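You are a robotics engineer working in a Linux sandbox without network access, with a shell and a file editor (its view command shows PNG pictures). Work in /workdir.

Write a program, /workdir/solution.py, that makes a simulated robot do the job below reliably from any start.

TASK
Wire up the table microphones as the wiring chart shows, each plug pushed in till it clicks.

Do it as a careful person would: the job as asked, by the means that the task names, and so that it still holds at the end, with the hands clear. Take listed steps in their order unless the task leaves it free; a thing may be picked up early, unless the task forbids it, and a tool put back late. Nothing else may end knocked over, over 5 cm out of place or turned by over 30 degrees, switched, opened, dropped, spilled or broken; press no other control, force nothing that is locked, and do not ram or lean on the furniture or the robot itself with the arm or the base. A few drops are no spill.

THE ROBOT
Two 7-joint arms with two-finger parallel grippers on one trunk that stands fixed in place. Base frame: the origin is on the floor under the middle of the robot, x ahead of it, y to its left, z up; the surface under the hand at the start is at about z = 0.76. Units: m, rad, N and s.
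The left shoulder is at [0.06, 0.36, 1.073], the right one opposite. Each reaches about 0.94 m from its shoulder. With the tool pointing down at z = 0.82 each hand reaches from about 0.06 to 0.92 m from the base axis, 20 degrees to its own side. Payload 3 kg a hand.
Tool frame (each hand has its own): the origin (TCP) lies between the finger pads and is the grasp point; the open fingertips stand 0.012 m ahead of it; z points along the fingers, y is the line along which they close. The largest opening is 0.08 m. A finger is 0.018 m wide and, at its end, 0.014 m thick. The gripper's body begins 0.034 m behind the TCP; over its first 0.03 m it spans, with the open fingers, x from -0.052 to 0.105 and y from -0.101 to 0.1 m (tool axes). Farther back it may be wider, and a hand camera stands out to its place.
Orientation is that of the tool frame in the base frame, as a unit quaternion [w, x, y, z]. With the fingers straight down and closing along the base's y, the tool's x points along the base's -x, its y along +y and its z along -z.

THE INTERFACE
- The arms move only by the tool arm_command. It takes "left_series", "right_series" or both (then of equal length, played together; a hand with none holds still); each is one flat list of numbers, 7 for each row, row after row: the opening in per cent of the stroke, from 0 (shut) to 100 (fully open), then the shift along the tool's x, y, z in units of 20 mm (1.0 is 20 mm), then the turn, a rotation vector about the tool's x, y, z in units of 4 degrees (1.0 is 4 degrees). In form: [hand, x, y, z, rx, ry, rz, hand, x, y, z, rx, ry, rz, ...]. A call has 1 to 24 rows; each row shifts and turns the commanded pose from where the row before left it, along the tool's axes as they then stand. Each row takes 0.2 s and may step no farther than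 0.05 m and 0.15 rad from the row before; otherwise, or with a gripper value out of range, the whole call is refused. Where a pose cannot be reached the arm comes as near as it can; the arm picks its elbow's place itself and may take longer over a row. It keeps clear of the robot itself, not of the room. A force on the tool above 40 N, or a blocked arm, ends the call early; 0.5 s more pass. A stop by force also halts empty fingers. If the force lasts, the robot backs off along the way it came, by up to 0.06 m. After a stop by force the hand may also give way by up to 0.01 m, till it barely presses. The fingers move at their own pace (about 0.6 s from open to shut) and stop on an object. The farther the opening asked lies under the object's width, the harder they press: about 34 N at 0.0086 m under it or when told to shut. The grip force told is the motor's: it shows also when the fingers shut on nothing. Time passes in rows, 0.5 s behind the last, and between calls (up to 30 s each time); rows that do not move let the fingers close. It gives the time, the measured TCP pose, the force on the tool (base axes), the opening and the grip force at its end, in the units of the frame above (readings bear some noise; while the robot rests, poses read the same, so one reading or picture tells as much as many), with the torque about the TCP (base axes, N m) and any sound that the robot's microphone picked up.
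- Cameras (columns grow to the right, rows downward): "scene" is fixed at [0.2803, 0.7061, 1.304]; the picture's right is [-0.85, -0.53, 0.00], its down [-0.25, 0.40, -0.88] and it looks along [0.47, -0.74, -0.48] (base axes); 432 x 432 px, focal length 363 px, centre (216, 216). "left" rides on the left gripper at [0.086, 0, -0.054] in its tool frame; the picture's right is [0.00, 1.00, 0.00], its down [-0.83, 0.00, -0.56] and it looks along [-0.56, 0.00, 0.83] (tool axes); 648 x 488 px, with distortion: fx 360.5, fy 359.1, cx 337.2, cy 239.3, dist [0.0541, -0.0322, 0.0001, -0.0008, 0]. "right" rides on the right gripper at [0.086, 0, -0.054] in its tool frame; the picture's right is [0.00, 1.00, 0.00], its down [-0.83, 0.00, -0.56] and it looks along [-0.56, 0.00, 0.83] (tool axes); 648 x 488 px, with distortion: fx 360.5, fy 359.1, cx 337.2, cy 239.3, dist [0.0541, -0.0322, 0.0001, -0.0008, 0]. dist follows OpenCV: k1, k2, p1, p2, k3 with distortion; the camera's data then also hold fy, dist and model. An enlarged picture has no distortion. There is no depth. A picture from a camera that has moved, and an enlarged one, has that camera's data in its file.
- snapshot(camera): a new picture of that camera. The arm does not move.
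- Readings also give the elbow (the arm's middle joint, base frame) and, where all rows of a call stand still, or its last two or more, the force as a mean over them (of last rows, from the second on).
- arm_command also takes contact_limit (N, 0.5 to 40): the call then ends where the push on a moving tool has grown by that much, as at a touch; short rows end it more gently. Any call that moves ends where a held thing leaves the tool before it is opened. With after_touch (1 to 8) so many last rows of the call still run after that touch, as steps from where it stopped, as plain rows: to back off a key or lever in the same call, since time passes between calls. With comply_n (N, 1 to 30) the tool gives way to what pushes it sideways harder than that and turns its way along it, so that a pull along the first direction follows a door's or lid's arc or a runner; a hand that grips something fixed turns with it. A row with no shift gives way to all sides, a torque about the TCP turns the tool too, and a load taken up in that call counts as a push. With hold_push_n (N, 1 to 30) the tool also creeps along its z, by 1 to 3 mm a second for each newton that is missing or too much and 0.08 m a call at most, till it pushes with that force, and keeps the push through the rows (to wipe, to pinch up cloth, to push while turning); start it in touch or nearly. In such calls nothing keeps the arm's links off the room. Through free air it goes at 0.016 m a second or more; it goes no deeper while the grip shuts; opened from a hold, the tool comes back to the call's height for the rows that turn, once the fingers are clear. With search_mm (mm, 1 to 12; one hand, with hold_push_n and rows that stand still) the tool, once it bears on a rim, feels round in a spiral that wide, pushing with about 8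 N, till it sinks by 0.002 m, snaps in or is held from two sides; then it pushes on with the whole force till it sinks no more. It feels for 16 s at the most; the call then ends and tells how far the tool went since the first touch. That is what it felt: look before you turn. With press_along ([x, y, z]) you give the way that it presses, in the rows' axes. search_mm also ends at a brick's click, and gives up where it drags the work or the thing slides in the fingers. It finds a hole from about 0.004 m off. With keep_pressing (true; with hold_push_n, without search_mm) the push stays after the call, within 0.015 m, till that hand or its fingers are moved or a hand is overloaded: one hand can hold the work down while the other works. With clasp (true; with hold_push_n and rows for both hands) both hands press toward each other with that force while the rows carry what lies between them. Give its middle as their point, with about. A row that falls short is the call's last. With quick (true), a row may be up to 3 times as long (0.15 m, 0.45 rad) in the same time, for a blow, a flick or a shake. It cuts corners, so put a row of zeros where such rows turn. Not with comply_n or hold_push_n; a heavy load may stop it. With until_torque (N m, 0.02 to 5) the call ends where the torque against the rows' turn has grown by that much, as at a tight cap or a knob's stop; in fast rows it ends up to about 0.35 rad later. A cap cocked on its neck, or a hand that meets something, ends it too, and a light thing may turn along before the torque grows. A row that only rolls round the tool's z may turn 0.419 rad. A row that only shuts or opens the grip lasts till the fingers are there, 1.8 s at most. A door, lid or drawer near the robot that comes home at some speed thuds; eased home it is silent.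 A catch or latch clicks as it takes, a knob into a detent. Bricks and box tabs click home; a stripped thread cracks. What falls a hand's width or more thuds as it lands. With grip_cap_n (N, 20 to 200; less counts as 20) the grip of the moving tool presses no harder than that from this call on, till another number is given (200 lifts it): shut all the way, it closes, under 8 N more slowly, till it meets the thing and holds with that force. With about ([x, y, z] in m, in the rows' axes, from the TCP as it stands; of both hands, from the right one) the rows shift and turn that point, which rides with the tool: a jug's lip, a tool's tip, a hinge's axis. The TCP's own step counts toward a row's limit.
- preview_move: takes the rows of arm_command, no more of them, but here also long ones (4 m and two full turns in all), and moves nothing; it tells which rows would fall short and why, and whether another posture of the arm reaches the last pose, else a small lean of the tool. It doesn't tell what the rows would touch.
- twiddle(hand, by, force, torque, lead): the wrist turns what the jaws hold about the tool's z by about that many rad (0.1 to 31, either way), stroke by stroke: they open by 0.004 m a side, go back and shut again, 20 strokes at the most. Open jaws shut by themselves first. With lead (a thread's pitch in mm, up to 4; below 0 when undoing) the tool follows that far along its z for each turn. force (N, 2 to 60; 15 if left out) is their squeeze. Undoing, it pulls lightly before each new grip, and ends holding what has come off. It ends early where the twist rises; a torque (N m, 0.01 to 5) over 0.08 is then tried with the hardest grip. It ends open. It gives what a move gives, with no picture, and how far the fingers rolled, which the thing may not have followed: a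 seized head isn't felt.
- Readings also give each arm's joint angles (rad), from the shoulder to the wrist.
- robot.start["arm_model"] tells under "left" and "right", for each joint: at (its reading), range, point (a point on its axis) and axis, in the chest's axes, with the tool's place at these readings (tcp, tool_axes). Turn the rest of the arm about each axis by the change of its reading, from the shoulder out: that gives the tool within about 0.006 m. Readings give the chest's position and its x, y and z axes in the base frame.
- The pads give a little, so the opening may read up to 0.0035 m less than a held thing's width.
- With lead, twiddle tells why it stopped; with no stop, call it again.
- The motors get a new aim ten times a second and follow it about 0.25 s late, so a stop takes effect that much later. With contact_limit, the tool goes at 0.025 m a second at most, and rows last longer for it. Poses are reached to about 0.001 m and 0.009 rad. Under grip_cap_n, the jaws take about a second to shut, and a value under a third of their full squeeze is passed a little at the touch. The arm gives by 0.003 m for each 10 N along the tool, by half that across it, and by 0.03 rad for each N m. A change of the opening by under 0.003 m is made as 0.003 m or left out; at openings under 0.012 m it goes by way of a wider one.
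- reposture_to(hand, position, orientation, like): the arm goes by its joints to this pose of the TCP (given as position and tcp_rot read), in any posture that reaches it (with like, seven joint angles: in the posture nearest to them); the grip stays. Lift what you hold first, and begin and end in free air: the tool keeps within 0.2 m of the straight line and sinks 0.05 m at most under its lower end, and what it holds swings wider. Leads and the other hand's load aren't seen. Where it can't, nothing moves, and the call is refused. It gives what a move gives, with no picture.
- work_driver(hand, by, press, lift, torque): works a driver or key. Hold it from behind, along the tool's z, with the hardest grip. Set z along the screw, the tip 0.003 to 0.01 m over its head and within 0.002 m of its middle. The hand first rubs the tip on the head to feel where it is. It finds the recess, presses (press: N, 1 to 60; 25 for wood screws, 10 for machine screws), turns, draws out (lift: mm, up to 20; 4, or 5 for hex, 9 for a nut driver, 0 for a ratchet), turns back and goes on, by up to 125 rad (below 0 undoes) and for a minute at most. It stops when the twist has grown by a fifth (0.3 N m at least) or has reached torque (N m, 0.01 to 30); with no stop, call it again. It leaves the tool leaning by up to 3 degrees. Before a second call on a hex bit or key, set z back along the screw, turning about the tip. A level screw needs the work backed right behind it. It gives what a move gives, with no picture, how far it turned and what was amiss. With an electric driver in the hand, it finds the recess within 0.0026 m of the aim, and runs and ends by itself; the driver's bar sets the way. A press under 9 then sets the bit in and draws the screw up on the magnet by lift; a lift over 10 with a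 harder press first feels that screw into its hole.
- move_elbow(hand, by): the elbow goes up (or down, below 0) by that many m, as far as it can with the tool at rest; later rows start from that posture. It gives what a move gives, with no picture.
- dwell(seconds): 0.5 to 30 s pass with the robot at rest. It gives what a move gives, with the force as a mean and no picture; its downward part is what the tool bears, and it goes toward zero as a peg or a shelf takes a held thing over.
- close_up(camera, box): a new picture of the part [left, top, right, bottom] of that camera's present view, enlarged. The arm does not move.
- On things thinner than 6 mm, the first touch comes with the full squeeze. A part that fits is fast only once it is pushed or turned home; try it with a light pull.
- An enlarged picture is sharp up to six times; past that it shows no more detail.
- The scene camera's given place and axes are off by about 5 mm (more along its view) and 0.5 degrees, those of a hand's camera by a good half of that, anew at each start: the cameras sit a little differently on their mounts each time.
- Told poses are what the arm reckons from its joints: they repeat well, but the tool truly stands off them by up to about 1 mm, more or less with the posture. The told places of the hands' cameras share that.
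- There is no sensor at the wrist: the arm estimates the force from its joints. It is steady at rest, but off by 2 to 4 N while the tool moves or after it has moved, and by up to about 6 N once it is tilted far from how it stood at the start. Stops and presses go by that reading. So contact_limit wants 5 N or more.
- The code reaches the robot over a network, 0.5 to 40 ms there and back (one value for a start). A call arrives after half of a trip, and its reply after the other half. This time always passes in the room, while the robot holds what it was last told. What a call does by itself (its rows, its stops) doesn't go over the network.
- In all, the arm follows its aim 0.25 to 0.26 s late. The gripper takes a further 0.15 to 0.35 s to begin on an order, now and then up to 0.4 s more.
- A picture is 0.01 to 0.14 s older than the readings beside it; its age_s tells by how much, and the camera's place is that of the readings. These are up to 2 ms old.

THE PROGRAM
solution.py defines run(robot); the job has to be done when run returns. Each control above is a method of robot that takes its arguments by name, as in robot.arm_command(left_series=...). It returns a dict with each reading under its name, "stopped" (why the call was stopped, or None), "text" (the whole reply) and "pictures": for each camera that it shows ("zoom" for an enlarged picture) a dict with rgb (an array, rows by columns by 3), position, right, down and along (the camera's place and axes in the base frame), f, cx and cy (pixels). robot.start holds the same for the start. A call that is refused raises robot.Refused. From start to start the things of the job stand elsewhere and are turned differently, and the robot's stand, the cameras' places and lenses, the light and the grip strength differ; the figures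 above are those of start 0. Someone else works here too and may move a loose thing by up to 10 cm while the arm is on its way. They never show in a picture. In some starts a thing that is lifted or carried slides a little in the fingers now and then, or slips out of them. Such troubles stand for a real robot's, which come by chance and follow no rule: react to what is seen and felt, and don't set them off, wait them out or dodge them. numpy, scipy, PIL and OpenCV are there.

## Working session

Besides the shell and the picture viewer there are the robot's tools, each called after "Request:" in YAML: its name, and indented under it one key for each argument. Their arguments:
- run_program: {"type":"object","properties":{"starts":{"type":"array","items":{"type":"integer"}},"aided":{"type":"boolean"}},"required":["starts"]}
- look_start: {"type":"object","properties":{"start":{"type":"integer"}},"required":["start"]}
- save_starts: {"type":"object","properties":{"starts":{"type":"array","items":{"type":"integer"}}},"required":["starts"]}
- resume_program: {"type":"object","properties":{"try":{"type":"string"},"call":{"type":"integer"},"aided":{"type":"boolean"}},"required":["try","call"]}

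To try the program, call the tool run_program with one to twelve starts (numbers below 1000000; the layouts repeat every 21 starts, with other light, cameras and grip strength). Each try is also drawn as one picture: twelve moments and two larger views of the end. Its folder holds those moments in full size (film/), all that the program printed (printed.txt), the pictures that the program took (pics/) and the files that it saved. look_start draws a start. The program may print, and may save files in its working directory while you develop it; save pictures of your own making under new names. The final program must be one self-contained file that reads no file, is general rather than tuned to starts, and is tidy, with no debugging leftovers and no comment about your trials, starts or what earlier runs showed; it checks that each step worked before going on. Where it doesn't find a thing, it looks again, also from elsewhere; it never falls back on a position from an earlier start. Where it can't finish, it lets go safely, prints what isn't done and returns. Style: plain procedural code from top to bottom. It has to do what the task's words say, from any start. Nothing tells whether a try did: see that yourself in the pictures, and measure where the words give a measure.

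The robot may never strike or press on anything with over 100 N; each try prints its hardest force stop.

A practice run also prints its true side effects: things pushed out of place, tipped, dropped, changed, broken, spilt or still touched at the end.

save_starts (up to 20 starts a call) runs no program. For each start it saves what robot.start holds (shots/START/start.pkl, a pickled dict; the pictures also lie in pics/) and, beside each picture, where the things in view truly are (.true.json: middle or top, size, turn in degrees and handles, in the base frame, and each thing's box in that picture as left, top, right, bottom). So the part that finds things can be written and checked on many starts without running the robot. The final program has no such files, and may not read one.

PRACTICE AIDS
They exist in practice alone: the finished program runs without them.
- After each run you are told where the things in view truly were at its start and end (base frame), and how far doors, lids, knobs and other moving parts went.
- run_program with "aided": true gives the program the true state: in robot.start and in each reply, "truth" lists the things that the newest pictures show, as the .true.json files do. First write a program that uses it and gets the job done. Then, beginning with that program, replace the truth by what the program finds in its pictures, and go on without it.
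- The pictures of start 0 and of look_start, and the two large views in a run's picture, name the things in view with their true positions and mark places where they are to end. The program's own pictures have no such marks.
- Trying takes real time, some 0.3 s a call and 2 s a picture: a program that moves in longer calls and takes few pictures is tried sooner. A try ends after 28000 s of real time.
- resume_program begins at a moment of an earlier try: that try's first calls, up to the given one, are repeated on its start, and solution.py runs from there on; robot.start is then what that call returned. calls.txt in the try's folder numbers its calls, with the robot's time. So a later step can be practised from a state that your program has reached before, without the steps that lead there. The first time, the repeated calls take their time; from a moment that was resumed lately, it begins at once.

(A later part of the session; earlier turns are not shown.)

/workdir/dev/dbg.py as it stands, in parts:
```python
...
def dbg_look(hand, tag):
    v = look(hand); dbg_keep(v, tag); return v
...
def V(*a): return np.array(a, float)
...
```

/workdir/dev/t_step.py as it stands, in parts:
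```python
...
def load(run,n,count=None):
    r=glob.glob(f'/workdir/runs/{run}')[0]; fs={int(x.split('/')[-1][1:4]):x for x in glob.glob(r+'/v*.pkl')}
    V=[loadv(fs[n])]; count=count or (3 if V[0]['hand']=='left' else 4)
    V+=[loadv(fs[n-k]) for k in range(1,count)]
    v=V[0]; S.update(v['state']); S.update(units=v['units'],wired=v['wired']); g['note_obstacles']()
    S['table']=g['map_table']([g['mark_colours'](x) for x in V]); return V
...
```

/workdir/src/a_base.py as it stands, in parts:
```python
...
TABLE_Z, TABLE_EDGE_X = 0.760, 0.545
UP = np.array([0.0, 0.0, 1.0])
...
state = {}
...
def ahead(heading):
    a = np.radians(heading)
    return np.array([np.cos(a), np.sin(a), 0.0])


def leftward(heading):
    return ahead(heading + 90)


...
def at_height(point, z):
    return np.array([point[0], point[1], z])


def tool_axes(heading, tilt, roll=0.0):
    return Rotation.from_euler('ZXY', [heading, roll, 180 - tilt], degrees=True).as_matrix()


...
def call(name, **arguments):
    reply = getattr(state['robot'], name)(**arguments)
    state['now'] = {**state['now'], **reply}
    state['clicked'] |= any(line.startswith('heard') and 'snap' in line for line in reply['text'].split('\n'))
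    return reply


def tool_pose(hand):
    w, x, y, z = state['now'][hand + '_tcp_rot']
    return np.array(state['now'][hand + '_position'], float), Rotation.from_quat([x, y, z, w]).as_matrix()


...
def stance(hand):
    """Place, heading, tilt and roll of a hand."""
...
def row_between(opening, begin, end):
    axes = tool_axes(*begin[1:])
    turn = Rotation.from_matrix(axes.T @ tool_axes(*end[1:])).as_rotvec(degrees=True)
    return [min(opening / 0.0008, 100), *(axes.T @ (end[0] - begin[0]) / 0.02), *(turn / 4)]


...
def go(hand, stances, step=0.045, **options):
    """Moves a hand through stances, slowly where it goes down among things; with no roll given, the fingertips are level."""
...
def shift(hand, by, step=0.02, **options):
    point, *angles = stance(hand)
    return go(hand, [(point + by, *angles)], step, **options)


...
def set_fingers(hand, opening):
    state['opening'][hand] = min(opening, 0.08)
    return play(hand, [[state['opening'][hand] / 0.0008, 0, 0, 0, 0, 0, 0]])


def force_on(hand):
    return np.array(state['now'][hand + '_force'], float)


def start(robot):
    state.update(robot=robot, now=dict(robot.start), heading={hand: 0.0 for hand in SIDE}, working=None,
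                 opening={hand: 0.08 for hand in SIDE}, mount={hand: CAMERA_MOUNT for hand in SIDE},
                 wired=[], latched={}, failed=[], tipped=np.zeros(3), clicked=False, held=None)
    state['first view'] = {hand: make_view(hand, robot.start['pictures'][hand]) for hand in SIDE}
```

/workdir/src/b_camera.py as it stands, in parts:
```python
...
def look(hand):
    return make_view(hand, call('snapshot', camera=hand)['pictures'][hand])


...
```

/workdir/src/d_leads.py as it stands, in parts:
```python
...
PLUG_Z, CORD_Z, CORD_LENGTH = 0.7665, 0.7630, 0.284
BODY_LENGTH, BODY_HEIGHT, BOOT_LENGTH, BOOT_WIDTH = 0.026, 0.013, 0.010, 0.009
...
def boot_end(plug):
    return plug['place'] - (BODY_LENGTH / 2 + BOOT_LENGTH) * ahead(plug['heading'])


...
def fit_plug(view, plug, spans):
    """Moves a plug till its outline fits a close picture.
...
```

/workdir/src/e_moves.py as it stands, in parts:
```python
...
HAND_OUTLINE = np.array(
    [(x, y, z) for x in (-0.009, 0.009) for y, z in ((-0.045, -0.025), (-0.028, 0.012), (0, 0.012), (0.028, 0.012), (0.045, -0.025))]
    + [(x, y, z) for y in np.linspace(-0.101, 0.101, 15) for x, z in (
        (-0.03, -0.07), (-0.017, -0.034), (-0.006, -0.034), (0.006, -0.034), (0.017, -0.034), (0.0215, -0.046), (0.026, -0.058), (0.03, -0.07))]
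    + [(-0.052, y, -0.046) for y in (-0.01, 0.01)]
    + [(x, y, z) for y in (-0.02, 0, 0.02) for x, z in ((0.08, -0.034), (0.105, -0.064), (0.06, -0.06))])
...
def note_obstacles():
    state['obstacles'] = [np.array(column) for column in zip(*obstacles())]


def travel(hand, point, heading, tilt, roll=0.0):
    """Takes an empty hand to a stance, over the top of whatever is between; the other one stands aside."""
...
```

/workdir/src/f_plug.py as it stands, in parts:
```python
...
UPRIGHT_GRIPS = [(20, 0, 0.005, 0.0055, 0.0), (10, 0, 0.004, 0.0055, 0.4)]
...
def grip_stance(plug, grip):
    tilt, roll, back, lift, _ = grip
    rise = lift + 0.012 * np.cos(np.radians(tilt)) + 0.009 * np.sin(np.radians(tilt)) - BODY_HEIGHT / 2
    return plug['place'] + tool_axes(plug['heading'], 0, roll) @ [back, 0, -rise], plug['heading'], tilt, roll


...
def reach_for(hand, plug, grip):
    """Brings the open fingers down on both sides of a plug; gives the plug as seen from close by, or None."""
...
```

View /workdir/v/a.png

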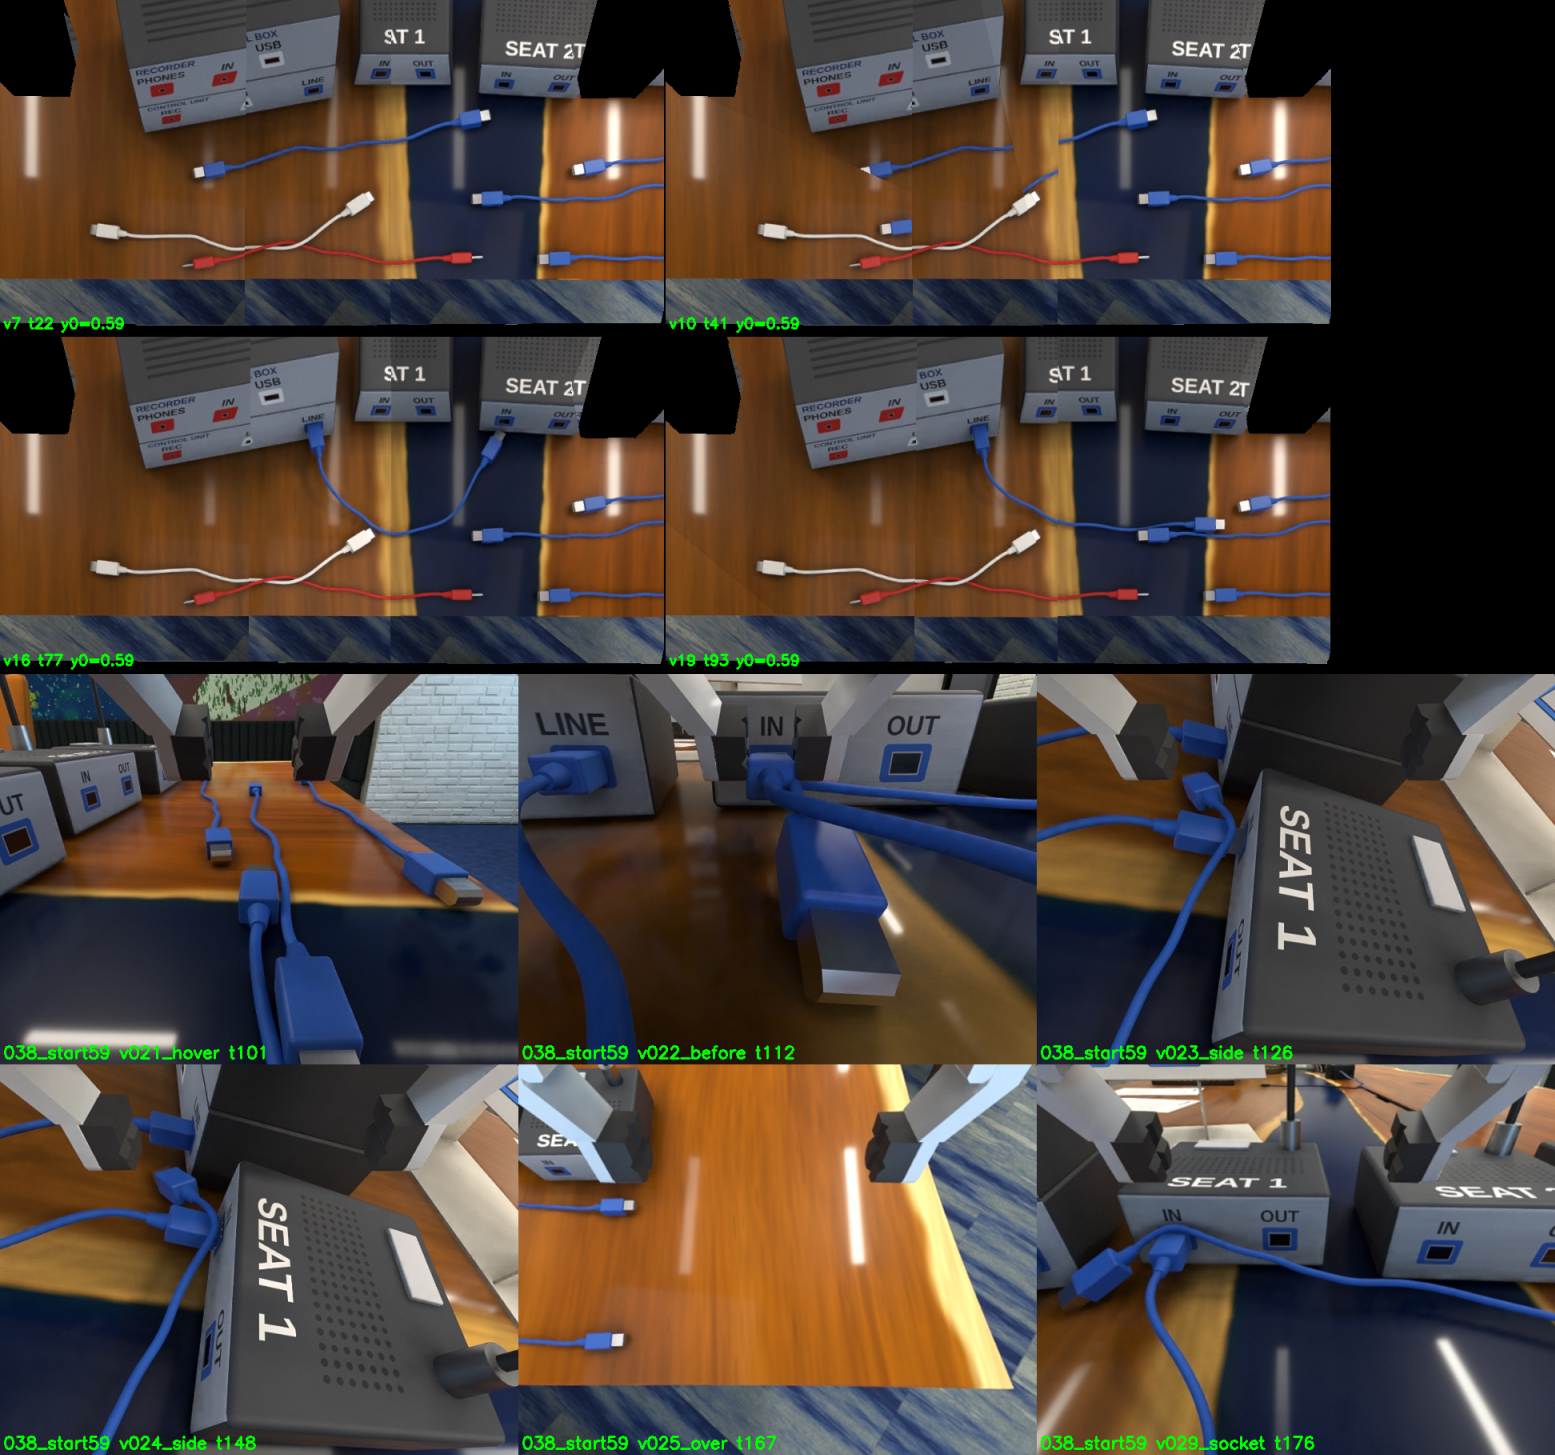

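```bash
cd /workdir; awk -F'[][|]' '$2>=450 && $2<=505' runs/038_start59/log.txt | cut -c1-330;  python3 - <<'E'
import pickle,glob,numpy as np
np.set_printoptions(precision=3,suppress=True)
for n in (64,65,66,67,72,73,85,86,105):
    f=glob.glob(f'runs/038_start59/v{n:03d}_*')[0]; v=pickle.load(open(f,'rb')); print(f[-14:],v['calls'],v['tool'][0],v['tool'][1][:,2],v['tool'][1][:,1],v['state']['heading'])
E
ls runs/038_start59 | grep -v pkl; ls runs/038_start59/pics | head -3
```

```text
[455|63|c334] SCAN ['seat 2 OUT', 'seat 3 IN'] ['seat 2 OUT'] [[8, 16]]
[455|63|c334]  step plug_up cost 0.11 [[[0.661, -0.333], -83.0], 'seat 3 IN', 'right', [20, 0, 0.005, 0.0055, 0.0]] of [[0.1, 'p']]
[460|64|c336]   socket seat 3 IN right moved [3.9, -1.5] turned 0.0
[465|65|c338]   hover right blue fit 0.624 [-1.6, -1.3] -2.2
[467|65|c340]   landed 79.3
[471|66|c345]   hover right blue fit 0.629 [0.136, -0.0193] -0.234
[473|66|c347]   landed 92.2
[478|67|c352]   hover right blue fit 0.641 [-0.161, -0.112] 0.257
[480|67|c354]   landed 92.7
[493|71|c365] SCAN ['seat 2 OUT', 'seat 3 IN'] ['seat 2 OUT'] [[8, 19]]
[493|71|c365]  step plug_up cost 4.0 [[[0.661, -0.332], -83.0], 'seat 3 IN', 'right', [10, 0, 0.004, 0.0055, 0.4]] of [[4.0, 'p']]
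[498|72|c367]   socket seat 3 IN right moved [0.471, 0.835] turned 0.0
[502|73|c369]   hover right blue fit 0.611 [-1.9, -1.8] -2.3
064_socket.pkl 336 [ 0.741 -0.193  0.853] [ 0.343 -0.014 -0.939] [ 0.039  0.999 -0.001] {'left': np.float64(-0.4583633331570667), 'right': np.float64(-2.2251476093660187)}
v065_hover.pkl 338 [ 0.661 -0.33   0.875] [ 0.036 -0.333 -0.942] [ 0.991  0.132 -0.008] {'left': np.float64(-0.4583633331570667), 'right': np.float64(-82.43293077346132)}
v066_hover.pkl 345 [ 0.659 -0.33   0.901] [ 0.026 -0.335 -0.942] [ 0.996  0.094 -0.006] {'left': np.float64(-0.4583633331570667), 'right': np.float64(-84.63191439678795)}
v067_hover.pkl 352 [ 0.66  -0.33   0.901] [ 0.022 -0.335 -0.942] [ 0.996  0.088 -0.008] {'left': np.float64(-0.4583633331570667), 'right': np.float64(-84.97855018444912)}
072_socket.pkl 367 [ 0.749 -0.195  0.855] [ 0.343 -0.016 -0.939] [ 0.045  0.999 -0.   ] {'left': np.float64(-0.4583633331570667), 'right': np.float64(-2.5637702114649983)}
v073_hover.pkl 369 [ 0.661 -0.329  0.828] [ 0.025 -0.168 -0.985] [0.992 0.125 0.004] {'left': np.float64(-0.4583633331570667), 'right': np.float64(-82.82003770977848)}
v085_hover.pkl 427 [ 0.646 -0.083  0.893] [ 0.196 -0.266 -0.944] [ 0.794  0.608 -0.006] {'left': np.float64(-0.3441201640628577), 'right': np.float64(-52.566731591943025)}
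v086_hover.pkl 434 [ 0.643 -0.08   0.906] [ 0.196 -0.273 -0.942] [ 0.802  0.597 -0.006] {'left': np.float64(-0.3441201640628577), 'right': np.float64(-53.34264481334829)}
v105_hover.pkl 502 [ 0.644 -0.422  0.831] [ 0.005 -0.329 -0.944] [ 1.     0.031 -0.005] {'left': np.float64(-0.3441201640628577), 'right': np.float64(-88.24204028242113)}
calls.txt
film
film.png
log.txt
pics
printed.txt
solution.py
000_left.json
000_left.png
000_right.json
```

```bash
cd /workdir; cat dev/q4.py | head -30; cat dev/mk.sh; python3 - <<'E'
import pickle,numpy as np
s=pickle.load(open('shots/0/start.pkl','rb'))
print(s.keys())
for h in ('left','right'):
    m=s['arm_model'][h]
    print(h,m if h=='right' else '')
E
```

```text
def restore(robot, f):
    v = pickle.load(open('/workdir/runs/' + f, 'rb'))
    state.update(v['state']); state.update(robot=robot, now=dict(robot.start), units=v['units'], wired=v['wired'], latched={}, clicked=False, held=v['held'], tipped=np.zeros(3))
    note_obstacles(); return v
def rel(socket):
    p = plug_in(socket); A = level_axes(p['heading']); out = []
    for q in dbg_true():
        if q['place'][2] > 0.775 and q['place'][1] > 0.03 and (np.linalg.norm(q['place'] - p['place']) < 0.02):
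            out.append([*np.round(1000 * (q['place'] - p['place']) @ A, 1), round(wrap(q['heading'] - p['heading']), 1), q['tilt']])
    return out
def to_shoulders(held, socket):
    hand, unit = held['hand'], unit_of(socket); inward = ahead(unit['heading'])
    point, axes = tool_pose(hand)
    back = at_height(point + axes @ held['middle'], unit['sockets'][socket][2]) - BODY_LENGTH / 2 * inward
    angles = stance(hand)[1], 20, 0
    touching = back - tool_axes(*angles) @ FINGERTIP_EDGE
    set_fingers(hand, held['width'] + 0.007)
    go(hand, [(touching - 0.006 * inward, *angles)], 0.005)
    settle(hand, touching - 0.006 * inward, *angles)
    set_fingers(hand, BOOT_WIDTH + 0.001)
def push_to(hand, inward, want, socket, unloaded=None):
    unloaded = force_on(hand) @ inward if unloaded is None else unloaded; begin = stance(hand)[0]
    for _ in range(12):
        push = unloaded - force_on(hand) @ inward
        if push > want - 2 or state['clicked']: break
        shift(hand, min(0.002, (want - push) / 4000) * inward)
    print('pushed', round(1000 * (stance(hand)[0] - begin) @ inward, 1), round(push, 1), rel(socket), state['clicked'])
    return unloaded
def run(robot):
#!/bin/bash
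cd /workdir; cat src/*.py dev/dbg.py "$@" > solution.py; python3 -m py_compile solution.py
dict_keys(['stopped', 'text', 't', 'left_position', 'left_tcp_rot', 'left_force', 'left_ft_torque', 'left_opening', 'left_grasp_force', 'left_joint angles', 'left_elbow', 'right_position', 'right_tcp_rot', 'right_force', 'right_ft_torque', 'right_opening', 'right_grasp_force', 'right_joint angles', 'right_elbow', 'chest position', 'chest axes', 'pictures', 'arm_model'])
left 
right {'at': [0.18692, -0.15429, 0.08971, 2.14134, 0.01501, 1.15384, 0.26965], 'range': [[-2.86234, 2.86234], [-1.72788, 1.72788], [-2.86234, 2.86234], [0.10472, 3.03687], [-2.86234, 2.86234], [-0.57596, 3.12414], [-3.64774, 2.07694]], 'point': [[0.06, -0.36, 0.0], [0.06, -0.36, 0.0], [0.0123, -0.369, 0.3122], [0.0907, -0.3467, 0.3249], [0.461, -0.243, 0.2448], [0.461, -0.243, 0.2448], [0.5458, -0.2196, 0.1379]], 'axis': [[0.0, 0.0, 1.0], [-0.1859, 0.9826, 0.0], [-0.151, -0.0286, 0.9881], [-0.2722, 0.9621, -0.0138], [0.8814, 0.2436, -0.4048], [-0.2664, 0.9639, -0.0001], [0.0001, 0.0, -1.0]], 'slides': [False, False, False, False, False, False, False], 'tcp': [0.5458, -0.2196, 0.0379], 'tool_axes': [[-1.0, -0.0001, -0.0001], [-0.0001, 1.0, 0.0], [0.0001, 0.0, -1.0]]}
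```

```bash
cd /workdir; cat > dev/r1.py <<'E'

def restore(robot, f):
    v = pickle.load(open('/workdir/runs/' + f, 'rb'))
    state.update(v['state']); state.update(robot=robot, now=dict(robot.start), units=v['units'], wired=v['wired'], latched={}, clicked=False, held=v['held'], tipped=np.zeros(3))
    note_obstacles(); return v
def show(tag, hand='right'):
    print(tag, np.round(stance(hand)[0], 3), np.round(stance(hand)[1:], 1), 'q', np.round(state['now'][hand + '_joint angles'], 2), 'elbow', np.round(state['now'][hand + '_elbow'], 2))
def run(robot):
    restore(robot, '038_start59/v064_socket.pkl')
    show('begin'); show('left', 'left')
    plug = {'colour': 'blue', 'place': V(0.661, -0.333, PLUG_Z), 'heading': -83.0}
    point, *angles = grip_stance(plug, UPRIGHT_GRIPS[0])
    r = travel('right', point + 0.05 * UP, *angles); show('hover')
    print(r['text'][:600])
    rows = [row_between(0.03, stance('right'), (point + 0.02 * UP, *angles))]
    print(robot.preview_move(right_series=[float(x) for x in rows[0]])['text'][:700])
    call('reposture_to', hand='right', position=list(map(float, point + 0.13 * UP)), orientation=state['now']['right_tcp_rot'], like=[0.0, 0.0, 0.0, 2.0, 0.0, 1.2, 0.0]); show('reposture')
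    go('right', [(point + 0.02 * UP, *angles)]); show('down')
E
dev/mk.sh dev/r1.py
```

```text
(no output)
```

Request:
resume_program:
  try: "038_start59"
  call: 336
  aided: true

```text
start 59: the program ran to its end; ended at 470 s after 4 calls; force stops 4, the hardest at 47 N; side effects: none; picture: runs/039_start59/film.png
truly, at the start (base frame, m): red audio lead middle [0.582, 0.177, 0.764]; red audio plug middle [0.572, 0.339, 0.767], turned 10.0 degrees; red audio plug middle [0.578, 0.013, 0.766], turned -177.0 degrees; white usb lead middle [0.601, 0.295, 0.764]; white usb plug middle [0.61, 0.455, 0.766], turned -7.0 degrees; white usb plug middle [0.643, 0.146, 0.767], turned -147.0 degrees; blue network lead middle [0.718, 0.165, 0.763]; blue network plug middle [0.687, 0.326, 0.766], turned 11.0 degrees; blue network plug middle [0.749, 0.003, 0.766], turned -169.0 degrees; blue network lead middle [0.585, -0.268, 0.763]; blue network plug middle [0.577, -0.103, 0.766], turned 3.0 degrees; blue network plug middle [0.593, -0.432, 0.766], turned -177.0 degrees; blue network lead middle [0.66, -0.185, 0.763]; blue network plug middle [0.651, -0.021, 0.766], turned 3.0 degrees; blue network plug middle [0.668, -0.35, 0.766], turned -177.0 degrees; blue network lead middle [0.721, -0.307, 0.763]
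truly, at the end (base frame, m): red audio lead middle [0.584, 0.178, 0.764]; red audio plug middle [0.573, 0.339, 0.767], turned 14.0 degrees; red audio plug middle [0.578, 0.013, 0.766], turned -180.0 degrees; white usb lead middle [0.604, 0.295, 0.764]; white usb plug middle [0.61, 0.456, 0.766], turned -6.0 degrees; white usb plug middle [0.643, 0.146, 0.767], turned -148.0 degrees; blue network lead middle [0.693, 0.127, 0.776]; blue network plug middle [0.763, 0.198, 0.784], turned -79.0 degrees; blue network plug middle [0.787, 0.12, 0.784], turned -87.0 degrees; blue network plug middle [0.788, 0.058, 0.784], turned -92.0 degrees; blue network lead middle [0.74, 0.008, 0.773]; blue network plug middle [0.77, 0.156, 0.776], turned 29.0 degrees; blue network lead middle [0.68, -0.179, 0.769]; blue network plug middle [0.659, -0.334, 0.766], turned -175.0 degrees; seat four microphone middle [0.897, -0.389, 0.921], turned -88.0 degrees; seat three microphone middle [0.905, -0.232, 0.921], turned -92.0 degrees
begin [ 0.741 -0.193  0.853] [-2.2 20.1 -0.1] q [ 2.36 -1.44 -1.75  1.75 -1.78  1.19  1.08] elbow [ 0.34 -0.52  1.1 ]
left [0.362 0.36  0.981] [-0.5 -0.1  0.1] q [ 0.47 -0.75 -0.53  2.92 -0.44  0.95  0.32] elbow [-0.07  0.47  1.35]
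hover [ 0.661 -0.329  0.875] [-82.4  19.5  -0.5] q [ 2.85 -0.49 -2.71  1.98 -0.74  0.86  2.07] elbow [ 0.27 -0.39  1.32]
t: 464.3
left_position: [0.3622, 0.3609, 0.9807]
left_tcp_rot: [-0.001, 0.003, 1.0, 0.001]
left_force: [-1.4, 1.1, 0.3]
left_ft_torque: [-0.21, -0.18, 0.16]
left_opening: 0.0281
left_grasp_force: 0.0
left_joint angles: [0.464, -0.752, -0.531, 2.925, -0.442, 0.948, 0.323]
left_elbow: [-0.0679, 0.471, 1.3521]
right_position: [0.6613, -0.3292, 0.8752]
right_tcp_rot: [0.125, 0.649, 0.742, -0.115]
right_force: [1.1, -0.9, 0.8]
right_ft_torque: [0.34, 0.13, -0.06]
right_opening: 0.0799
right_grasp_force: 0.2
right_joint angles: [2.854, -0.489, -2.709, 1.979, -0.742, 0.86, 2.073]
right_elbow: [0.2749
right hand would fall short: row 1 (row 1: joint 1, 7 at its end (1 is at the shoulder); short by 0.067 m and 0.017 rad; another posture of the arm reaches the last pose)
reposture [ 0.661 -0.328  0.91 ] [-82.5  19.6  -0.6] q [ 1.17  0.79 -1.13  2.    0.49  0.83  1.26] elbow [ 0.23 -0.16  1.27]
down [ 0.66  -0.328  0.8  ] [-83.1  19.8   0.1] q [ 1.03  0.94 -0.92  1.98  0.61  0.65  1.26] elbow [ 0.26 -0.15  1.22]
```

```bash
cd /workdir
cat > dev/rlib.py <<'E'

def restore(robot, f):
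    v = pickle.load(open('/workdir/runs/' + f, 'rb'))
    state.update(v['state']); state.update(robot=robot, now=dict(robot.start), units=v['units'], wired=v['wired'], latched={}, clicked=False, held=v['held'], tipped=np.zeros(3))
    note_obstacles(); return v
def show(tag, hand='right'):
    print(tag, np.round(stance(hand)[0], 3), np.round(stance(hand)[1:], 1), 'q', np.round(state['now'][hand + '_joint angles'], 2), 'elbow', np.round(state['now'][hand + '_elbow'], 2))
def plugs_true(colour):
    call('snapshot', camera='scene')
    return [[*np.round(1000 * np.array(t['centre']), 1), round(t['yaw'] + 90), t['tilt'], np.round(1000 * np.array(t['size']))] for t in state['now']['truth'] if 'plug' in t['name'] and colour in t['name']]
E
cat > dev/r2.py <<'E'
def run(robot):
    restore(robot, '038_start69/v095_over.pkl')
    print(plugs_true('white')); print([t for t in state['now']['truth'] if 'white usb plug' in t['name']][:1])
    plug = {'colour': 'white', 'place': V(0.642, 0.483, PLUG_Z), 'heading': 94.5}
    hand = 'left'
    seen = reach_for(hand, plug, UPRIGHT_GRIPS[1])
    set_fingers(hand, 0); print('width', state['now']['left_opening'])
    shift(hand, V(0, -0.03, 0.09))
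    p, h, t, r = stance(hand)
    for roll in (0, 20, 40, 55, 70, 85, 55, 25, 0):
        go(hand, [(p, h, t, roll)])
        print(roll, np.round(stance(hand)[1:]), [(q[:5]) for q in plugs_true('white')])
        if roll in (85, 0): call('close_up', camera='scene', box=[0, 150, 220, 370])
E
dev/mk.sh dev/rlib.py dev/r2.py
```

```text
(no output)
```

Request:
resume_program:
  try: "038_start69"
  call: 487
  aided: true

```text
start 69: the program ran to its end; ended at 665 s after 28 calls; force stops 3, the hardest at 40 N; side effects: mic lead2 a is still touched; picture: runs/040_start69/film.png
truly, at the start (base frame, m): red audio lead middle [0.62, 0.067, 0.763]; red audio plug middle [0.597, 0.231, 0.766], turned 7.0 degrees; red audio plug middle [0.644, -0.096, 0.766], turned -172.0 degrees; white usb lead middle [0.636, 0.179, 0.765]; white usb plug middle [0.666, 0.339, 0.766], turned -19.0 degrees; white usb plug middle [0.635, 0.018, 0.766], turned -178.0 degrees; blue network lead middle [0.644, 0.251, 0.763]; blue network plug middle [0.608, 0.411, 0.766], turned 9.0 degrees; blue network plug middle [0.68, 0.09, 0.766], turned -169.0 degrees; blue network lead middle [0.669, -0.216, 0.763]; blue network plug middle [0.696, -0.053, 0.766], turned -11.0 degrees; blue network plug middle [0.647, -0.379, 0.766], turned 174.0 degrees; blue network lead middle [0.622, -0.334, 0.763]; blue network plug middle [0.65, -0.172, 0.766], turned -10.0 degrees; blue network plug middle [0.595, -0.496, 0.766], turned 170.0 degrees; blue network lead middle [0.724, -0.331, 0.763]
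truly, at the end (base frame, m): red audio lead middle [0.601, 0.062, 0.763]; red audio plug middle [0.644, -0.097, 0.766], turned -167.0 degrees; white usb lead middle [0.647, 0.3, 0.805]; white usb plug middle [0.642, 0.451, 0.858], turned 31.0 degrees; white usb plug middle [0.65, 0.145, 0.769], turned 88.0 degrees; blue network lead middle [0.676, 0.12, 0.781]; blue network plug middle [0.774, 0.072, 0.784], turned -89.0 degrees; blue network plug middle [0.74, 0.153, 0.784], turned -88.0 degrees; blue network lead middle [0.689, -0.2, 0.773]; blue network plug middle [0.776, -0.157, 0.784], turned -90.0 degrees; blue network plug middle [0.779, -0.248, 0.784], turned -85.0 degrees; blue network lead middle [0.693, -0.034, 0.78]; blue network plug middle [0.773, -0.093, 0.784], turned -88.0 degrees; blue network plug middle [0.775, 0.008, 0.784], turned -89.0 degrees; blue network lead middle [0.681, -0.344, 0.774]; blue network plug middle [0.781, -0.312, 0.784], turned -88.0 degrees
[[np.float64(651.0), np.float64(155.0), np.float64(769.0), 178, 95, array([16., 13., 45.])]]
[{'name': 'white usb plug', 'centre': [0.651, 0.155, 0.769], 'size': [0.016, 0.013, 0.045], 'yaw': 88.0, 'tilt': 95, 'foot_top_z': [0.759, 0.779]}]
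width 0.0122
0 [95. 10.  0.] [[np.float64(643.0), np.float64(450.0), np.float64(858.0), 81, 90], [np.float64(650.0), np.float64(145.0), np.float64(769.0), 178, 95]]
20 [95. 10. 20.] [[np.float64(639.0), np.float64(450.0), np.float64(859.0), -84, 90], [np.float64(650.0), np.float64(145.0), np.float64(769.0), 178, 95]]
40 [96. 10. 40.] [[np.float64(636.0), np.float64(450.0), np.float64(860.0), -85, 90], [np.float64(650.0), np.float64(145.0), np.float64(769.0), 177, 95]]
55 [96. 10. 55.] [[np.float64(633.0), np.float64(449.0), np.float64(863.0), -85, 90], [np.float64(650.0), np.float64(145.0), np.float64(769.0), 178, 95]]
70 [95. 10. 60.] [[np.float64(632.0), np.float64(450.0), np.float64(862.0), -84, 90], [np.float64(650.0), np.float64(145.0), np.float64(769.0), 178, 95]]
85 [95.  9. 61.] [[np.float64(630.0), np.float64(450.0), np.float64(863.0), -84, 90], [np.float64(650.0), np.float64(145.0), np.float64(769.0), 178, 95]]
55 [95. 10. 55.] [[np.float64(634.0), np.float64(450.0), np.float64(862.0), -85, 90], [np.float64(650.0), np.float64(145.0), np.float64(769.0), 178, 95]]
25 [96. 10. 25.] [[np.float64(637.0), np.float64(450.0), np.float64(858.0), -85, 90], [np.float64(650.0), np.float64(145.0), np.float64(769.0), 178, 95]]
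0 [95. 10.  0.] [[np.float64(642.0), np.float64(451.0), np.float64(858.0), 115, 90], [np.float64(650.0), np.float64(145.0), np.float64(769.0), 178, 95]]
```

```bash
cd /workdir; cat >> dev/rlib.py <<'E'
def near_true(hand, colour, place):
    v = dbg_look(hand, 'x')
    c = [t for t in state['now']['truth'] if 'plug' in t['name'] and colour in t['name'] and np.linalg.norm(np.array(t['centre']) - place) < 0.06]
    return [(t['centre'], t['foot_top_z'], t['yaw'], t['tilt']) for t in c]
E
cat > dev/r2.py <<'E'
def run(robot):
    restore(robot, '038_start69/v095_over.pkl')
    plug = {'colour': 'white', 'place': V(0.642, 0.483, PLUG_Z), 'heading': 94.5}
    hand = 'left'
    seen = reach_for(hand, plug, UPRIGHT_GRIPS[1])
    set_fingers(hand, 0); print('width', state['now']['left_opening'], near_true(hand, 'white', plug['place']))
    way = -leftward(seen['heading'])
    set_fingers(hand, BODY_HEIGHT + 0.010)
    point, *angles = stance(hand)
    for a, u in ((4, 3), (8, 5), (11, 7), (14, 9), (17, 10.5), (20, 12), (20, 40)):
        go(hand, [(point + a * 0.001 * way + u * 0.001 * UP, *angles)], 0.002)
        print(a, u, near_true(hand, 'white', plug['place']))
    plug = fit_plug(look(hand), {**seen, 'place': seen['place'] + 0.012 * way}, (0.011, 0.011, 0, 14, 0))
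    seen = reach_for(hand, plug, UPRIGHT_GRIPS[1]); set_fingers(hand, 0); w = state['now']['left_opening']; print('width', w)
    if w > 0.014: return
    point, heading, *_ = stance(hand); middle = point + tool_pose(hand)[1] @ [0, 0, 0.012]
    set_fingers(hand, 0.03); shift(hand, 0.03 * UP); set_fingers(hand, 0)
    way = -leftward(heading); A = tool_axes(heading, 0, 22)
    print('axes', A[:, 2] @ way, A[:, 1] @ way)
    edge = A @ [0, 0.012 * np.sign(A[:, 1] @ way), 0.012]
    top = at_height(middle, TABLE_Z + 0.016) + 0.004 * way
    go(hand, [(top - edge + 0.015 * UP, heading, 0, 22)]); f0 = force_on(hand)
    go(hand, [(top - edge - 0.002 * UP, heading, 0, 22)], 0.003, contact_limit=5)
    point = stance(hand)[0]; print('on top', 1000 * (point + edge - top), force_on(hand) - f0, near_true(hand, 'white', plug['place']))
    for k in range(1, 8):
        shift(hand, 0.003 * way - 0.0004 * k * UP, 0.002)
        print(k, np.round(1000 * (stance(hand)[0] - point), 1), np.round(force_on(hand) - f0, 1), near_true(hand, 'white', plug['place']))
    shift(hand, 0.04 * UP); print(near_true(hand, 'white', plug['place']), plugs_true('white'))
E
dev/mk.sh dev/rlib.py dev/r2.py
```

```text
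(no output)
```

Request:
resume_program:
  try: "038_start69"
  call: 487
  aided: true

```text
start 69: the program ran to its end; ended at 683 s after 51 calls; force stops 0; side effects: none; picture: runs/041_start69/film.png
truly, at the start (base frame, m): red audio lead middle [0.62, 0.067, 0.763]; red audio plug middle [0.597, 0.231, 0.766], turned 7.0 degrees; red audio plug middle [0.644, -0.096, 0.766], turned -172.0 degrees; white usb lead middle [0.636, 0.179, 0.765]; white usb plug middle [0.666, 0.339, 0.766], turned -19.0 degrees; white usb plug middle [0.635, 0.018, 0.766], turned -178.0 degrees; blue network lead middle [0.644, 0.251, 0.763]; blue network plug middle [0.608, 0.411, 0.766], turned 9.0 degrees; blue network plug middle [0.68, 0.09, 0.766], turned -169.0 degrees; blue network lead middle [0.669, -0.216, 0.763]; blue network plug middle [0.696, -0.053, 0.766], turned -11.0 degrees; blue network plug middle [0.647, -0.379, 0.766], turned 174.0 degrees; blue network lead middle [0.622, -0.334, 0.763]; blue network plug middle [0.65, -0.172, 0.766], turned -10.0 degrees; blue network plug middle [0.595, -0.496, 0.766], turned 170.0 degrees; blue network lead middle [0.724, -0.331, 0.763]
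truly, at the end (base frame, m): red audio lead middle [0.601, 0.062, 0.763]; red audio plug middle [0.644, -0.097, 0.766], turned -167.0 degrees; white usb lead middle [0.651, 0.318, 0.767]; white usb plug middle [0.656, 0.481, 0.768], turned -108.0 degrees; white usb plug middle [0.651, 0.155, 0.769], turned 88.0 degrees; blue network lead middle [0.676, 0.124, 0.782]; blue network plug middle [0.774, 0.072, 0.784], turned -89.0 degrees; blue network plug middle [0.74, 0.153, 0.784], turned -88.0 degrees; blue network lead middle [0.689, -0.2, 0.773]; blue network plug middle [0.776, -0.157, 0.784], turned -90.0 degrees; blue network plug middle [0.779, -0.248, 0.784], turned -85.0 degrees; blue network lead middle [0.693, -0.034, 0.78]; blue network plug middle [0.773, -0.093, 0.784], turned -88.0 degrees; blue network plug middle [0.775, 0.008, 0.784], turned -89.0 degrees; blue network lead middle [0.681, -0.344, 0.774]; blue network plug middle [0.781, -0.312, 0.784], turned -88.0 degrees
width 0.0122 [([0.642, 0.481, 0.768], [0.76, 0.776], -172.0, 90)]
4 3 [([0.642, 0.481, 0.768], [0.76, 0.776], -85.0, 90)]
8 5 [([0.645, 0.481, 0.768], [0.76, 0.776], -165.0, 90)]
11 7 [([0.648, 0.481, 0.768], [0.76, 0.776], -177.0, 90)]
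14 9 [([0.652, 0.481, 0.768], [0.76, 0.777], -178.0, 90)]
17 10.5 [([0.654, 0.481, 0.769], [0.76, 0.778], 179.0, 90)]
20 12 [([0.656, 0.48, 0.769], [0.76, 0.779], 179.0, 90)]
20 40 [([0.654, 0.481, 0.768], [0.76, 0.776], -93.0, 90)]
width 0.0122
axes -0.37460659341591207 -0.9271838545667875
on top [ 1.3304 -0.3068  0.4785] [ 0.5 -1.2  3.9] [([0.656, 0.481, 0.768], [0.76, 0.777], 178.0, 90)]
1 [ 3.4  0.1 -0.2] [ 1.5 -2.5  5.3] [([0.658, 0.481, 0.769], [0.76, 0.779], 178.0, 90)]
2 [ 5.7  0.  -0.5] [-3.  -0.2  6.8] [([0.659, 0.48, 0.77], [0.76, 0.78], 178.0, 90)]
3 [ 8.8 -0.7 -3.3] [ 0.1 -0.9  2.8] [([0.655, 0.481, 0.769], [0.76, 0.777], 178.0, 90)]
4 [12.3 -1.  -4.3] [ 0.5 -0.5  5.1] [([0.657, 0.481, 0.77], [0.76, 0.78], 178.0, 90)]
5 [14.1 -0.9 -4. ] [-4.  -2.3 12.5] [([0.658, 0.481, 0.77], [0.76, 0.78], 178.0, 90)]
6 [19.7 -1.  -3.6] [ 1.4 -1.8 14.2] [([0.661, 0.48, 0.77], [0.76, 0.78], 178.0, 90)]
7 [24.8 -1.4 -4.7] [ 5.5 -0.8 16.7] [([0.663, 0.48, 0.77], [0.76, 0.779], 178.0, 90)]
[([0.656, 0.481, 0.768], [0.76, 0.776], -108.0, 90)] [[np.float64(656.0), np.float64(481.0), np.float64(768.0), -18, 90, array([16., 13., 45.])], [np.float64(651.0), np.float64(155.0), np.float64(769.0), 178, 95, array([16., 13., 45.])]]
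```

```bash
cd /workdir; cat > dev/r2.py <<'E'
def run(robot):
    restore(robot, '038_start69/v095_over.pkl')
    plug = {'colour': 'white', 'place': V(0.642, 0.483, PLUG_Z), 'heading': 94.5}
    hand = 'left'
    seen = reach_for(hand, plug, UPRIGHT_GRIPS[1])
    shift(hand, 0.03 * UP); set_fingers(hand, 0)
    heading = stance(hand)[1]; way = -leftward(heading)
    spot = at_height(boot_end(seen) - 0.035 * ahead(heading), TABLE_Z + 0.0045 + 0.012) - 0.003 * way
    go(hand, [(spot + 0.015 * UP, heading, 0)]); f0 = force_on(hand)
    go(hand, [(spot - 0.003 * UP, heading, 0)], 0.003, contact_limit=5)
    point = stance(hand)[0]; print('on top', 1000 * (point - spot), force_on(hand) - f0, near_true(hand, 'white', plug['place']))
    shift(hand, -0.001 * UP)
    for k in range(1, 8):
        shift(hand, 0.002 * way - 0.001 * UP * (force_on(hand)[2] - f0[2] < 5), 0.002)
        print(k, np.round(1000 * (stance(hand)[0] - point), 1), np.round(force_on(hand) - f0, 1), [q[:5] for q in plugs_true('white')], near_true(hand, 'white', plug['place']))
    shift(hand, 0.04 * UP); print(near_true(hand, 'white', plug['place']), plugs_true('white'))
E
sed -i 's/\*np.round(1000 \* np.array(t\[.centre.\]), 1)/*map(int, np.round(1000 * np.array(t["centre"])))/; s/t\[.tilt.\], np.round(1000 \* np.array(t\[.size.\]))\]/t["foot_top_z"]]/' dev/rlib.py; dev/mk.sh dev/rlib.py dev/r2.py
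```

```text
(no output)
```

Request:
resume_program:
  try: "038_start69"
  call: 487
  aided: true

```text
start 69: the program ran to its end; ended at 666 s after 36 calls; force stops 0; side effects: none; picture: runs/042_start69/film.png
truly, at the start (base frame, m): red audio lead middle [0.62, 0.067, 0.763]; red audio plug middle [0.597, 0.231, 0.766], turned 7.0 degrees; red audio plug middle [0.644, -0.096, 0.766], turned -172.0 degrees; white usb lead middle [0.636, 0.179, 0.765]; white usb plug middle [0.666, 0.339, 0.766], turned -19.0 degrees; white usb plug middle [0.635, 0.018, 0.766], turned -178.0 degrees; blue network lead middle [0.644, 0.251, 0.763]; blue network plug middle [0.608, 0.411, 0.766], turned 9.0 degrees; blue network plug middle [0.68, 0.09, 0.766], turned -169.0 degrees; blue network lead middle [0.669, -0.216, 0.763]; blue network plug middle [0.696, -0.053, 0.766], turned -11.0 degrees; blue network plug middle [0.647, -0.379, 0.766], turned 174.0 degrees; blue network lead middle [0.622, -0.334, 0.763]; blue network plug middle [0.65, -0.172, 0.766], turned -10.0 degrees; blue network plug middle [0.595, -0.496, 0.766], turned 170.0 degrees; blue network lead middle [0.724, -0.331, 0.763]
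truly, at the end (base frame, m): red audio lead middle [0.601, 0.062, 0.763]; red audio plug middle [0.644, -0.097, 0.766], turned -167.0 degrees; white usb lead middle [0.653, 0.316, 0.766]; white usb plug middle [0.653, 0.479, 0.768], turned -89.0 degrees; white usb plug middle [0.651, 0.153, 0.769], turned 87.0 degrees; blue network lead middle [0.676, 0.123, 0.782]; blue network plug middle [0.774, 0.072, 0.784], turned -89.0 degrees; blue network plug middle [0.74, 0.153, 0.784], turned -88.0 degrees; blue network lead middle [0.689, -0.2, 0.773]; blue network plug middle [0.776, -0.157, 0.784], turned -90.0 degrees; blue network plug middle [0.779, -0.248, 0.784], turned -85.0 degrees; blue network lead middle [0.693, -0.034, 0.78]; blue network plug middle [0.773, -0.093, 0.784], turned -88.0 degrees; blue network plug middle [0.775, 0.008, 0.784], turned -89.0 degrees; blue network lead middle [0.681, -0.344, 0.774]; blue network plug middle [0.781, -0.312, 0.784], turned -88.0 degrees
on top [ 0.4591  0.0492 -0.2   ] [0.7 0.5 2.2] [([0.641, 0.479, 0.771], [0.758, 0.783], 96.0, 103)]
1 [ 0.8  0.1 -0.4] [-3.  -0.2  5.9] [[641, 480, 771, 187, [0.758, 0.783]], [651, 155, 769, 178, [0.759, 0.779]]] [([0.641, 0.48, 0.771], [0.758, 0.783], 97.0, 103)]
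2 [3.6 0.4 0. ] [-1.8  0.5  5.2] [[642, 480, 771, 190, [0.758, 0.783]], [651, 155, 769, 178, [0.759, 0.779]]] [([0.642, 0.48, 0.771], [0.758, 0.783], 100.0, 103)]
3 [ 5.5  1.  -0.3] [-0.9  0.   3.2] [[642, 480, 771, 193, [0.758, 0.783]], [651, 155, 769, 178, [0.759, 0.779]]] [([0.642, 0.48, 0.771], [0.758, 0.784], 103.0, 103)]
4 [ 6.9  1.1 -0.1] [-1.5  0.3  3.9] [[643, 480, 771, 195, [0.758, 0.784]], [651, 155, 769, 178, [0.759, 0.779]]] [([0.643, 0.48, 0.771], [0.758, 0.784], 105.0, 104)]
5 [ 9.2  0.8 -0.8] [-9.9 -1.3 24.3] [[645, 480, 771, 196, [0.758, 0.784]], [651, 155, 769, 178, [0.759, 0.779]]] [([0.645, 0.48, 0.771], [0.758, 0.784], 106.0, 104)]
6 [11.   0.7 -1. ] [-7.9  0.9 15.6] [[649, 480, 771, 193, [0.758, 0.784]], [651, 155, 769, 178, [0.759, 0.779]]] [([0.649, 0.48, 0.771], [0.758, 0.784], 103.0, 104)]
7 [13.4  1.3 -0.1] [-0.9  0.8  3.2] [[651, 480, 771, 194, [0.758, 0.783]], [651, 155, 769, 178, [0.759, 0.779]]] [([0.651, 0.48, 0.771], [0.758, 0.784], 103.0, 104)]
[([0.653, 0.479, 0.768], [0.76, 0.776], -89.0, 90)] [[653, 479, 768, 1, [0.76, 0.776]], [651, 153, 769, 177, [0.759, 0.779]]]
```

```bash
cd /workdir; cat > dev/r2.py <<'E'
def run(robot):
    restore(robot, '038_start69/v095_over.pkl')
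    plug = {'colour': 'white', 'place': V(0.642, 0.483, PLUG_Z), 'heading': 94.5}
    hand = 'left'
    for mode in ('air', 'edge'):
        seen = reach_for(hand, plug, UPRIGHT_GRIPS[1])
        set_fingers(hand, 0); print(mode, 'width', state['now']['left_opening'])
        if state['now']['left_opening'] > 0.014: break
        p, h, t, r = stance(hand); roll = -62
        outline = HAND_OUTLINE @ tool_axes(90, 10, roll).T
        print('lowest', outline[:, 2].min(), 'wrist dir', -tool_axes(90, 10, roll)[:, 2])
        high = at_height(p, TABLE_Z + 0.006 - outline[:, 2].min())
        go(hand, [(high, h, t, 0), (high, 90, 10, roll)], 0.02); show('rolled', hand)
        if mode == 'edge':
            go(hand, [(V(0.565, p[1] - 0.01, high[2]), 90, 10, roll)], 0.02)
            go(hand, [(V(0.565, p[1] - 0.01, TABLE_Z + 0.028), 90, 10, roll)], 0.005, contact_limit=8); show('low', hand)
        print(plugs_true('white'), near_true(hand, 'white', stance(hand)[0]))
        set_fingers(hand, 0.022); print(plugs_true('white'), near_true(hand, 'white', stance(hand)[0]))
        shift(hand, -0.03 * tool_pose(hand)[1][:, 2]); print(plugs_true('white'))
        go(hand, [(at_height(stance(hand)[0], 0.9), 90, 10, roll), (at_height(stance(hand)[0], 0.9), 90, 10, 0)])
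        q = max([q for q in plugs_true('white')], key=lambda q: q[1]); print('after', plugs_true('white'))
        plug = {**plug, 'place': V(q[0] / 1000, q[1] / 1000, PLUG_Z), 'heading': 92.0}
E
dev/mk.sh dev/rlib.py dev/r2.py
```

```text
(no output)
```

Request:
resume_program:
  try: "038_start69"
  call: 487
  aided: true

```text
start 69: the program ran to its end; ended at 670 s after 27 calls; force stops 0; side effects: mic lead2 a is still touched; picture: runs/043_start69/film.png
truly, at the start (base frame, m): red audio lead middle [0.62, 0.067, 0.763]; red audio plug middle [0.597, 0.231, 0.766], turned 7.0 degrees; red audio plug middle [0.644, -0.096, 0.766], turned -172.0 degrees; white usb lead middle [0.636, 0.179, 0.765]; white usb plug middle [0.666, 0.339, 0.766], turned -19.0 degrees; white usb plug middle [0.635, 0.018, 0.766], turned -178.0 degrees; blue network lead middle [0.644, 0.251, 0.763]; blue network plug middle [0.608, 0.411, 0.766], turned 9.0 degrees; blue network plug middle [0.68, 0.09, 0.766], turned -169.0 degrees; blue network lead middle [0.669, -0.216, 0.763]; blue network plug middle [0.696, -0.053, 0.766], turned -11.0 degrees; blue network plug middle [0.647, -0.379, 0.766], turned 174.0 degrees; blue network lead middle [0.622, -0.334, 0.763]; blue network plug middle [0.65, -0.172, 0.766], turned -10.0 degrees; blue network plug middle [0.595, -0.496, 0.766], turned 170.0 degrees; blue network lead middle [0.724, -0.331, 0.763]
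truly, at the end (base frame, m): red audio lead middle [0.601, 0.062, 0.763]; red audio plug middle [0.644, -0.097, 0.766], turned -167.0 degrees; white usb lead middle [0.647, 0.331, 0.763]; white usb plug middle [0.658, 0.493, 0.767], turned -3.0 degrees; white usb plug middle [0.635, 0.169, 0.766], turned 177.0 degrees; blue network lead middle [0.676, 0.121, 0.782]; blue network plug middle [0.774, 0.072, 0.784], turned -89.0 degrees; blue network plug middle [0.74, 0.153, 0.784], turned -88.0 degrees; blue network lead middle [0.689, -0.2, 0.773]; blue network plug middle [0.776, -0.157, 0.784], turned -90.0 degrees; blue network plug middle [0.779, -0.248, 0.784], turned -85.0 degrees; blue network lead middle [0.693, -0.034, 0.78]; blue network plug middle [0.773, -0.093, 0.784], turned -88.0 degrees; blue network plug middle [0.775, 0.008, 0.784], turned -89.0 degrees; blue network lead middle [0.681, -0.344, 0.774]; blue network plug middle [0.781, -0.312, 0.784], turned -88.0 degrees
air width 0.0122
lowest -0.074844061876693 wrist dir [-0.8695 -0.1736  0.4623]
rolled [0.642 0.48  0.842] [ 91.5   8.9 -58.4] q [ 1.18  1.31 -1.2   2.28  2.85  0.74 -0.19] elbow [0.25 0.1  1.13]
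[[651, 481, 836, 90, [0.826, 0.846]], [636, 168, 766, 264, [0.76, 0.773]]] [([0.651, 0.482, 0.836], [0.826, 0.845], 0.0, 90)]
[[658, 493, 766, 87, [0.76, 0.773]], [635, 169, 766, 267, [0.76, 0.773]]] []
[[658, 493, 766, 87, [0.76, 0.773]], [635, 169, 766, 267, [0.76, 0.773]]]
after [[658, 493, 766, 87, [0.76, 0.773]], [635, 169, 766, 267, [0.76, 0.773]]]
edge width 0.015
```

```bash
cd /workdir; python3 - <<'E'
import pickle,glob,numpy as np
last=None
for f in sorted(glob.glob('runs/038_start69/v*.pkl')):
    v=pickle.load(open(f,'rb')); r=[t['centre'] for t in v['truth'] or [] if t['name']=='red audio plug' and t['centre'][1]>0.1]
    if r and (last is None or np.linalg.norm(np.subtract(r[0],last))>0.004): print(f[-14:],round(v['t']),r); last=r[0]
    if r: seen=f
print(seen)
E
python3 dev/lg.py '038_start69' 1450 2200 | cut -c1-200 | head -14
```

```text
/v001_unit.pkl 13 [[0.597, 0.231, 0.766]]
020_before.pkl 107 [[0.571, 0.225, 0.766]]
v210_hover.pkl 1288 [[0.563, 0.226, 0.766]]
/v211_over.pkl 1298 [[0.558, 0.226, 0.766]]
v224_hover.pkl 1372 [[0.545, 0.228, 0.766]]
runs/038_start69/v229_hover.pkl
== 038_start69

[1460|239|c1026] rake c15.9 left .59 .29 .77 .66 .28 .77
[1478|242|c1036] USB L30b c13 @0.75,0.51,63 |hov 0.25
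[1494|247|c1046] rake c16.3 left .73 .44 .77 .69 .46 .77
[1512|250|c1056] NONE
[1528|257|c1071] NONE
[1544|264|c1086] NONE |END ['control USB', 'call box USB', 'control REC', 'recorder IN']
```

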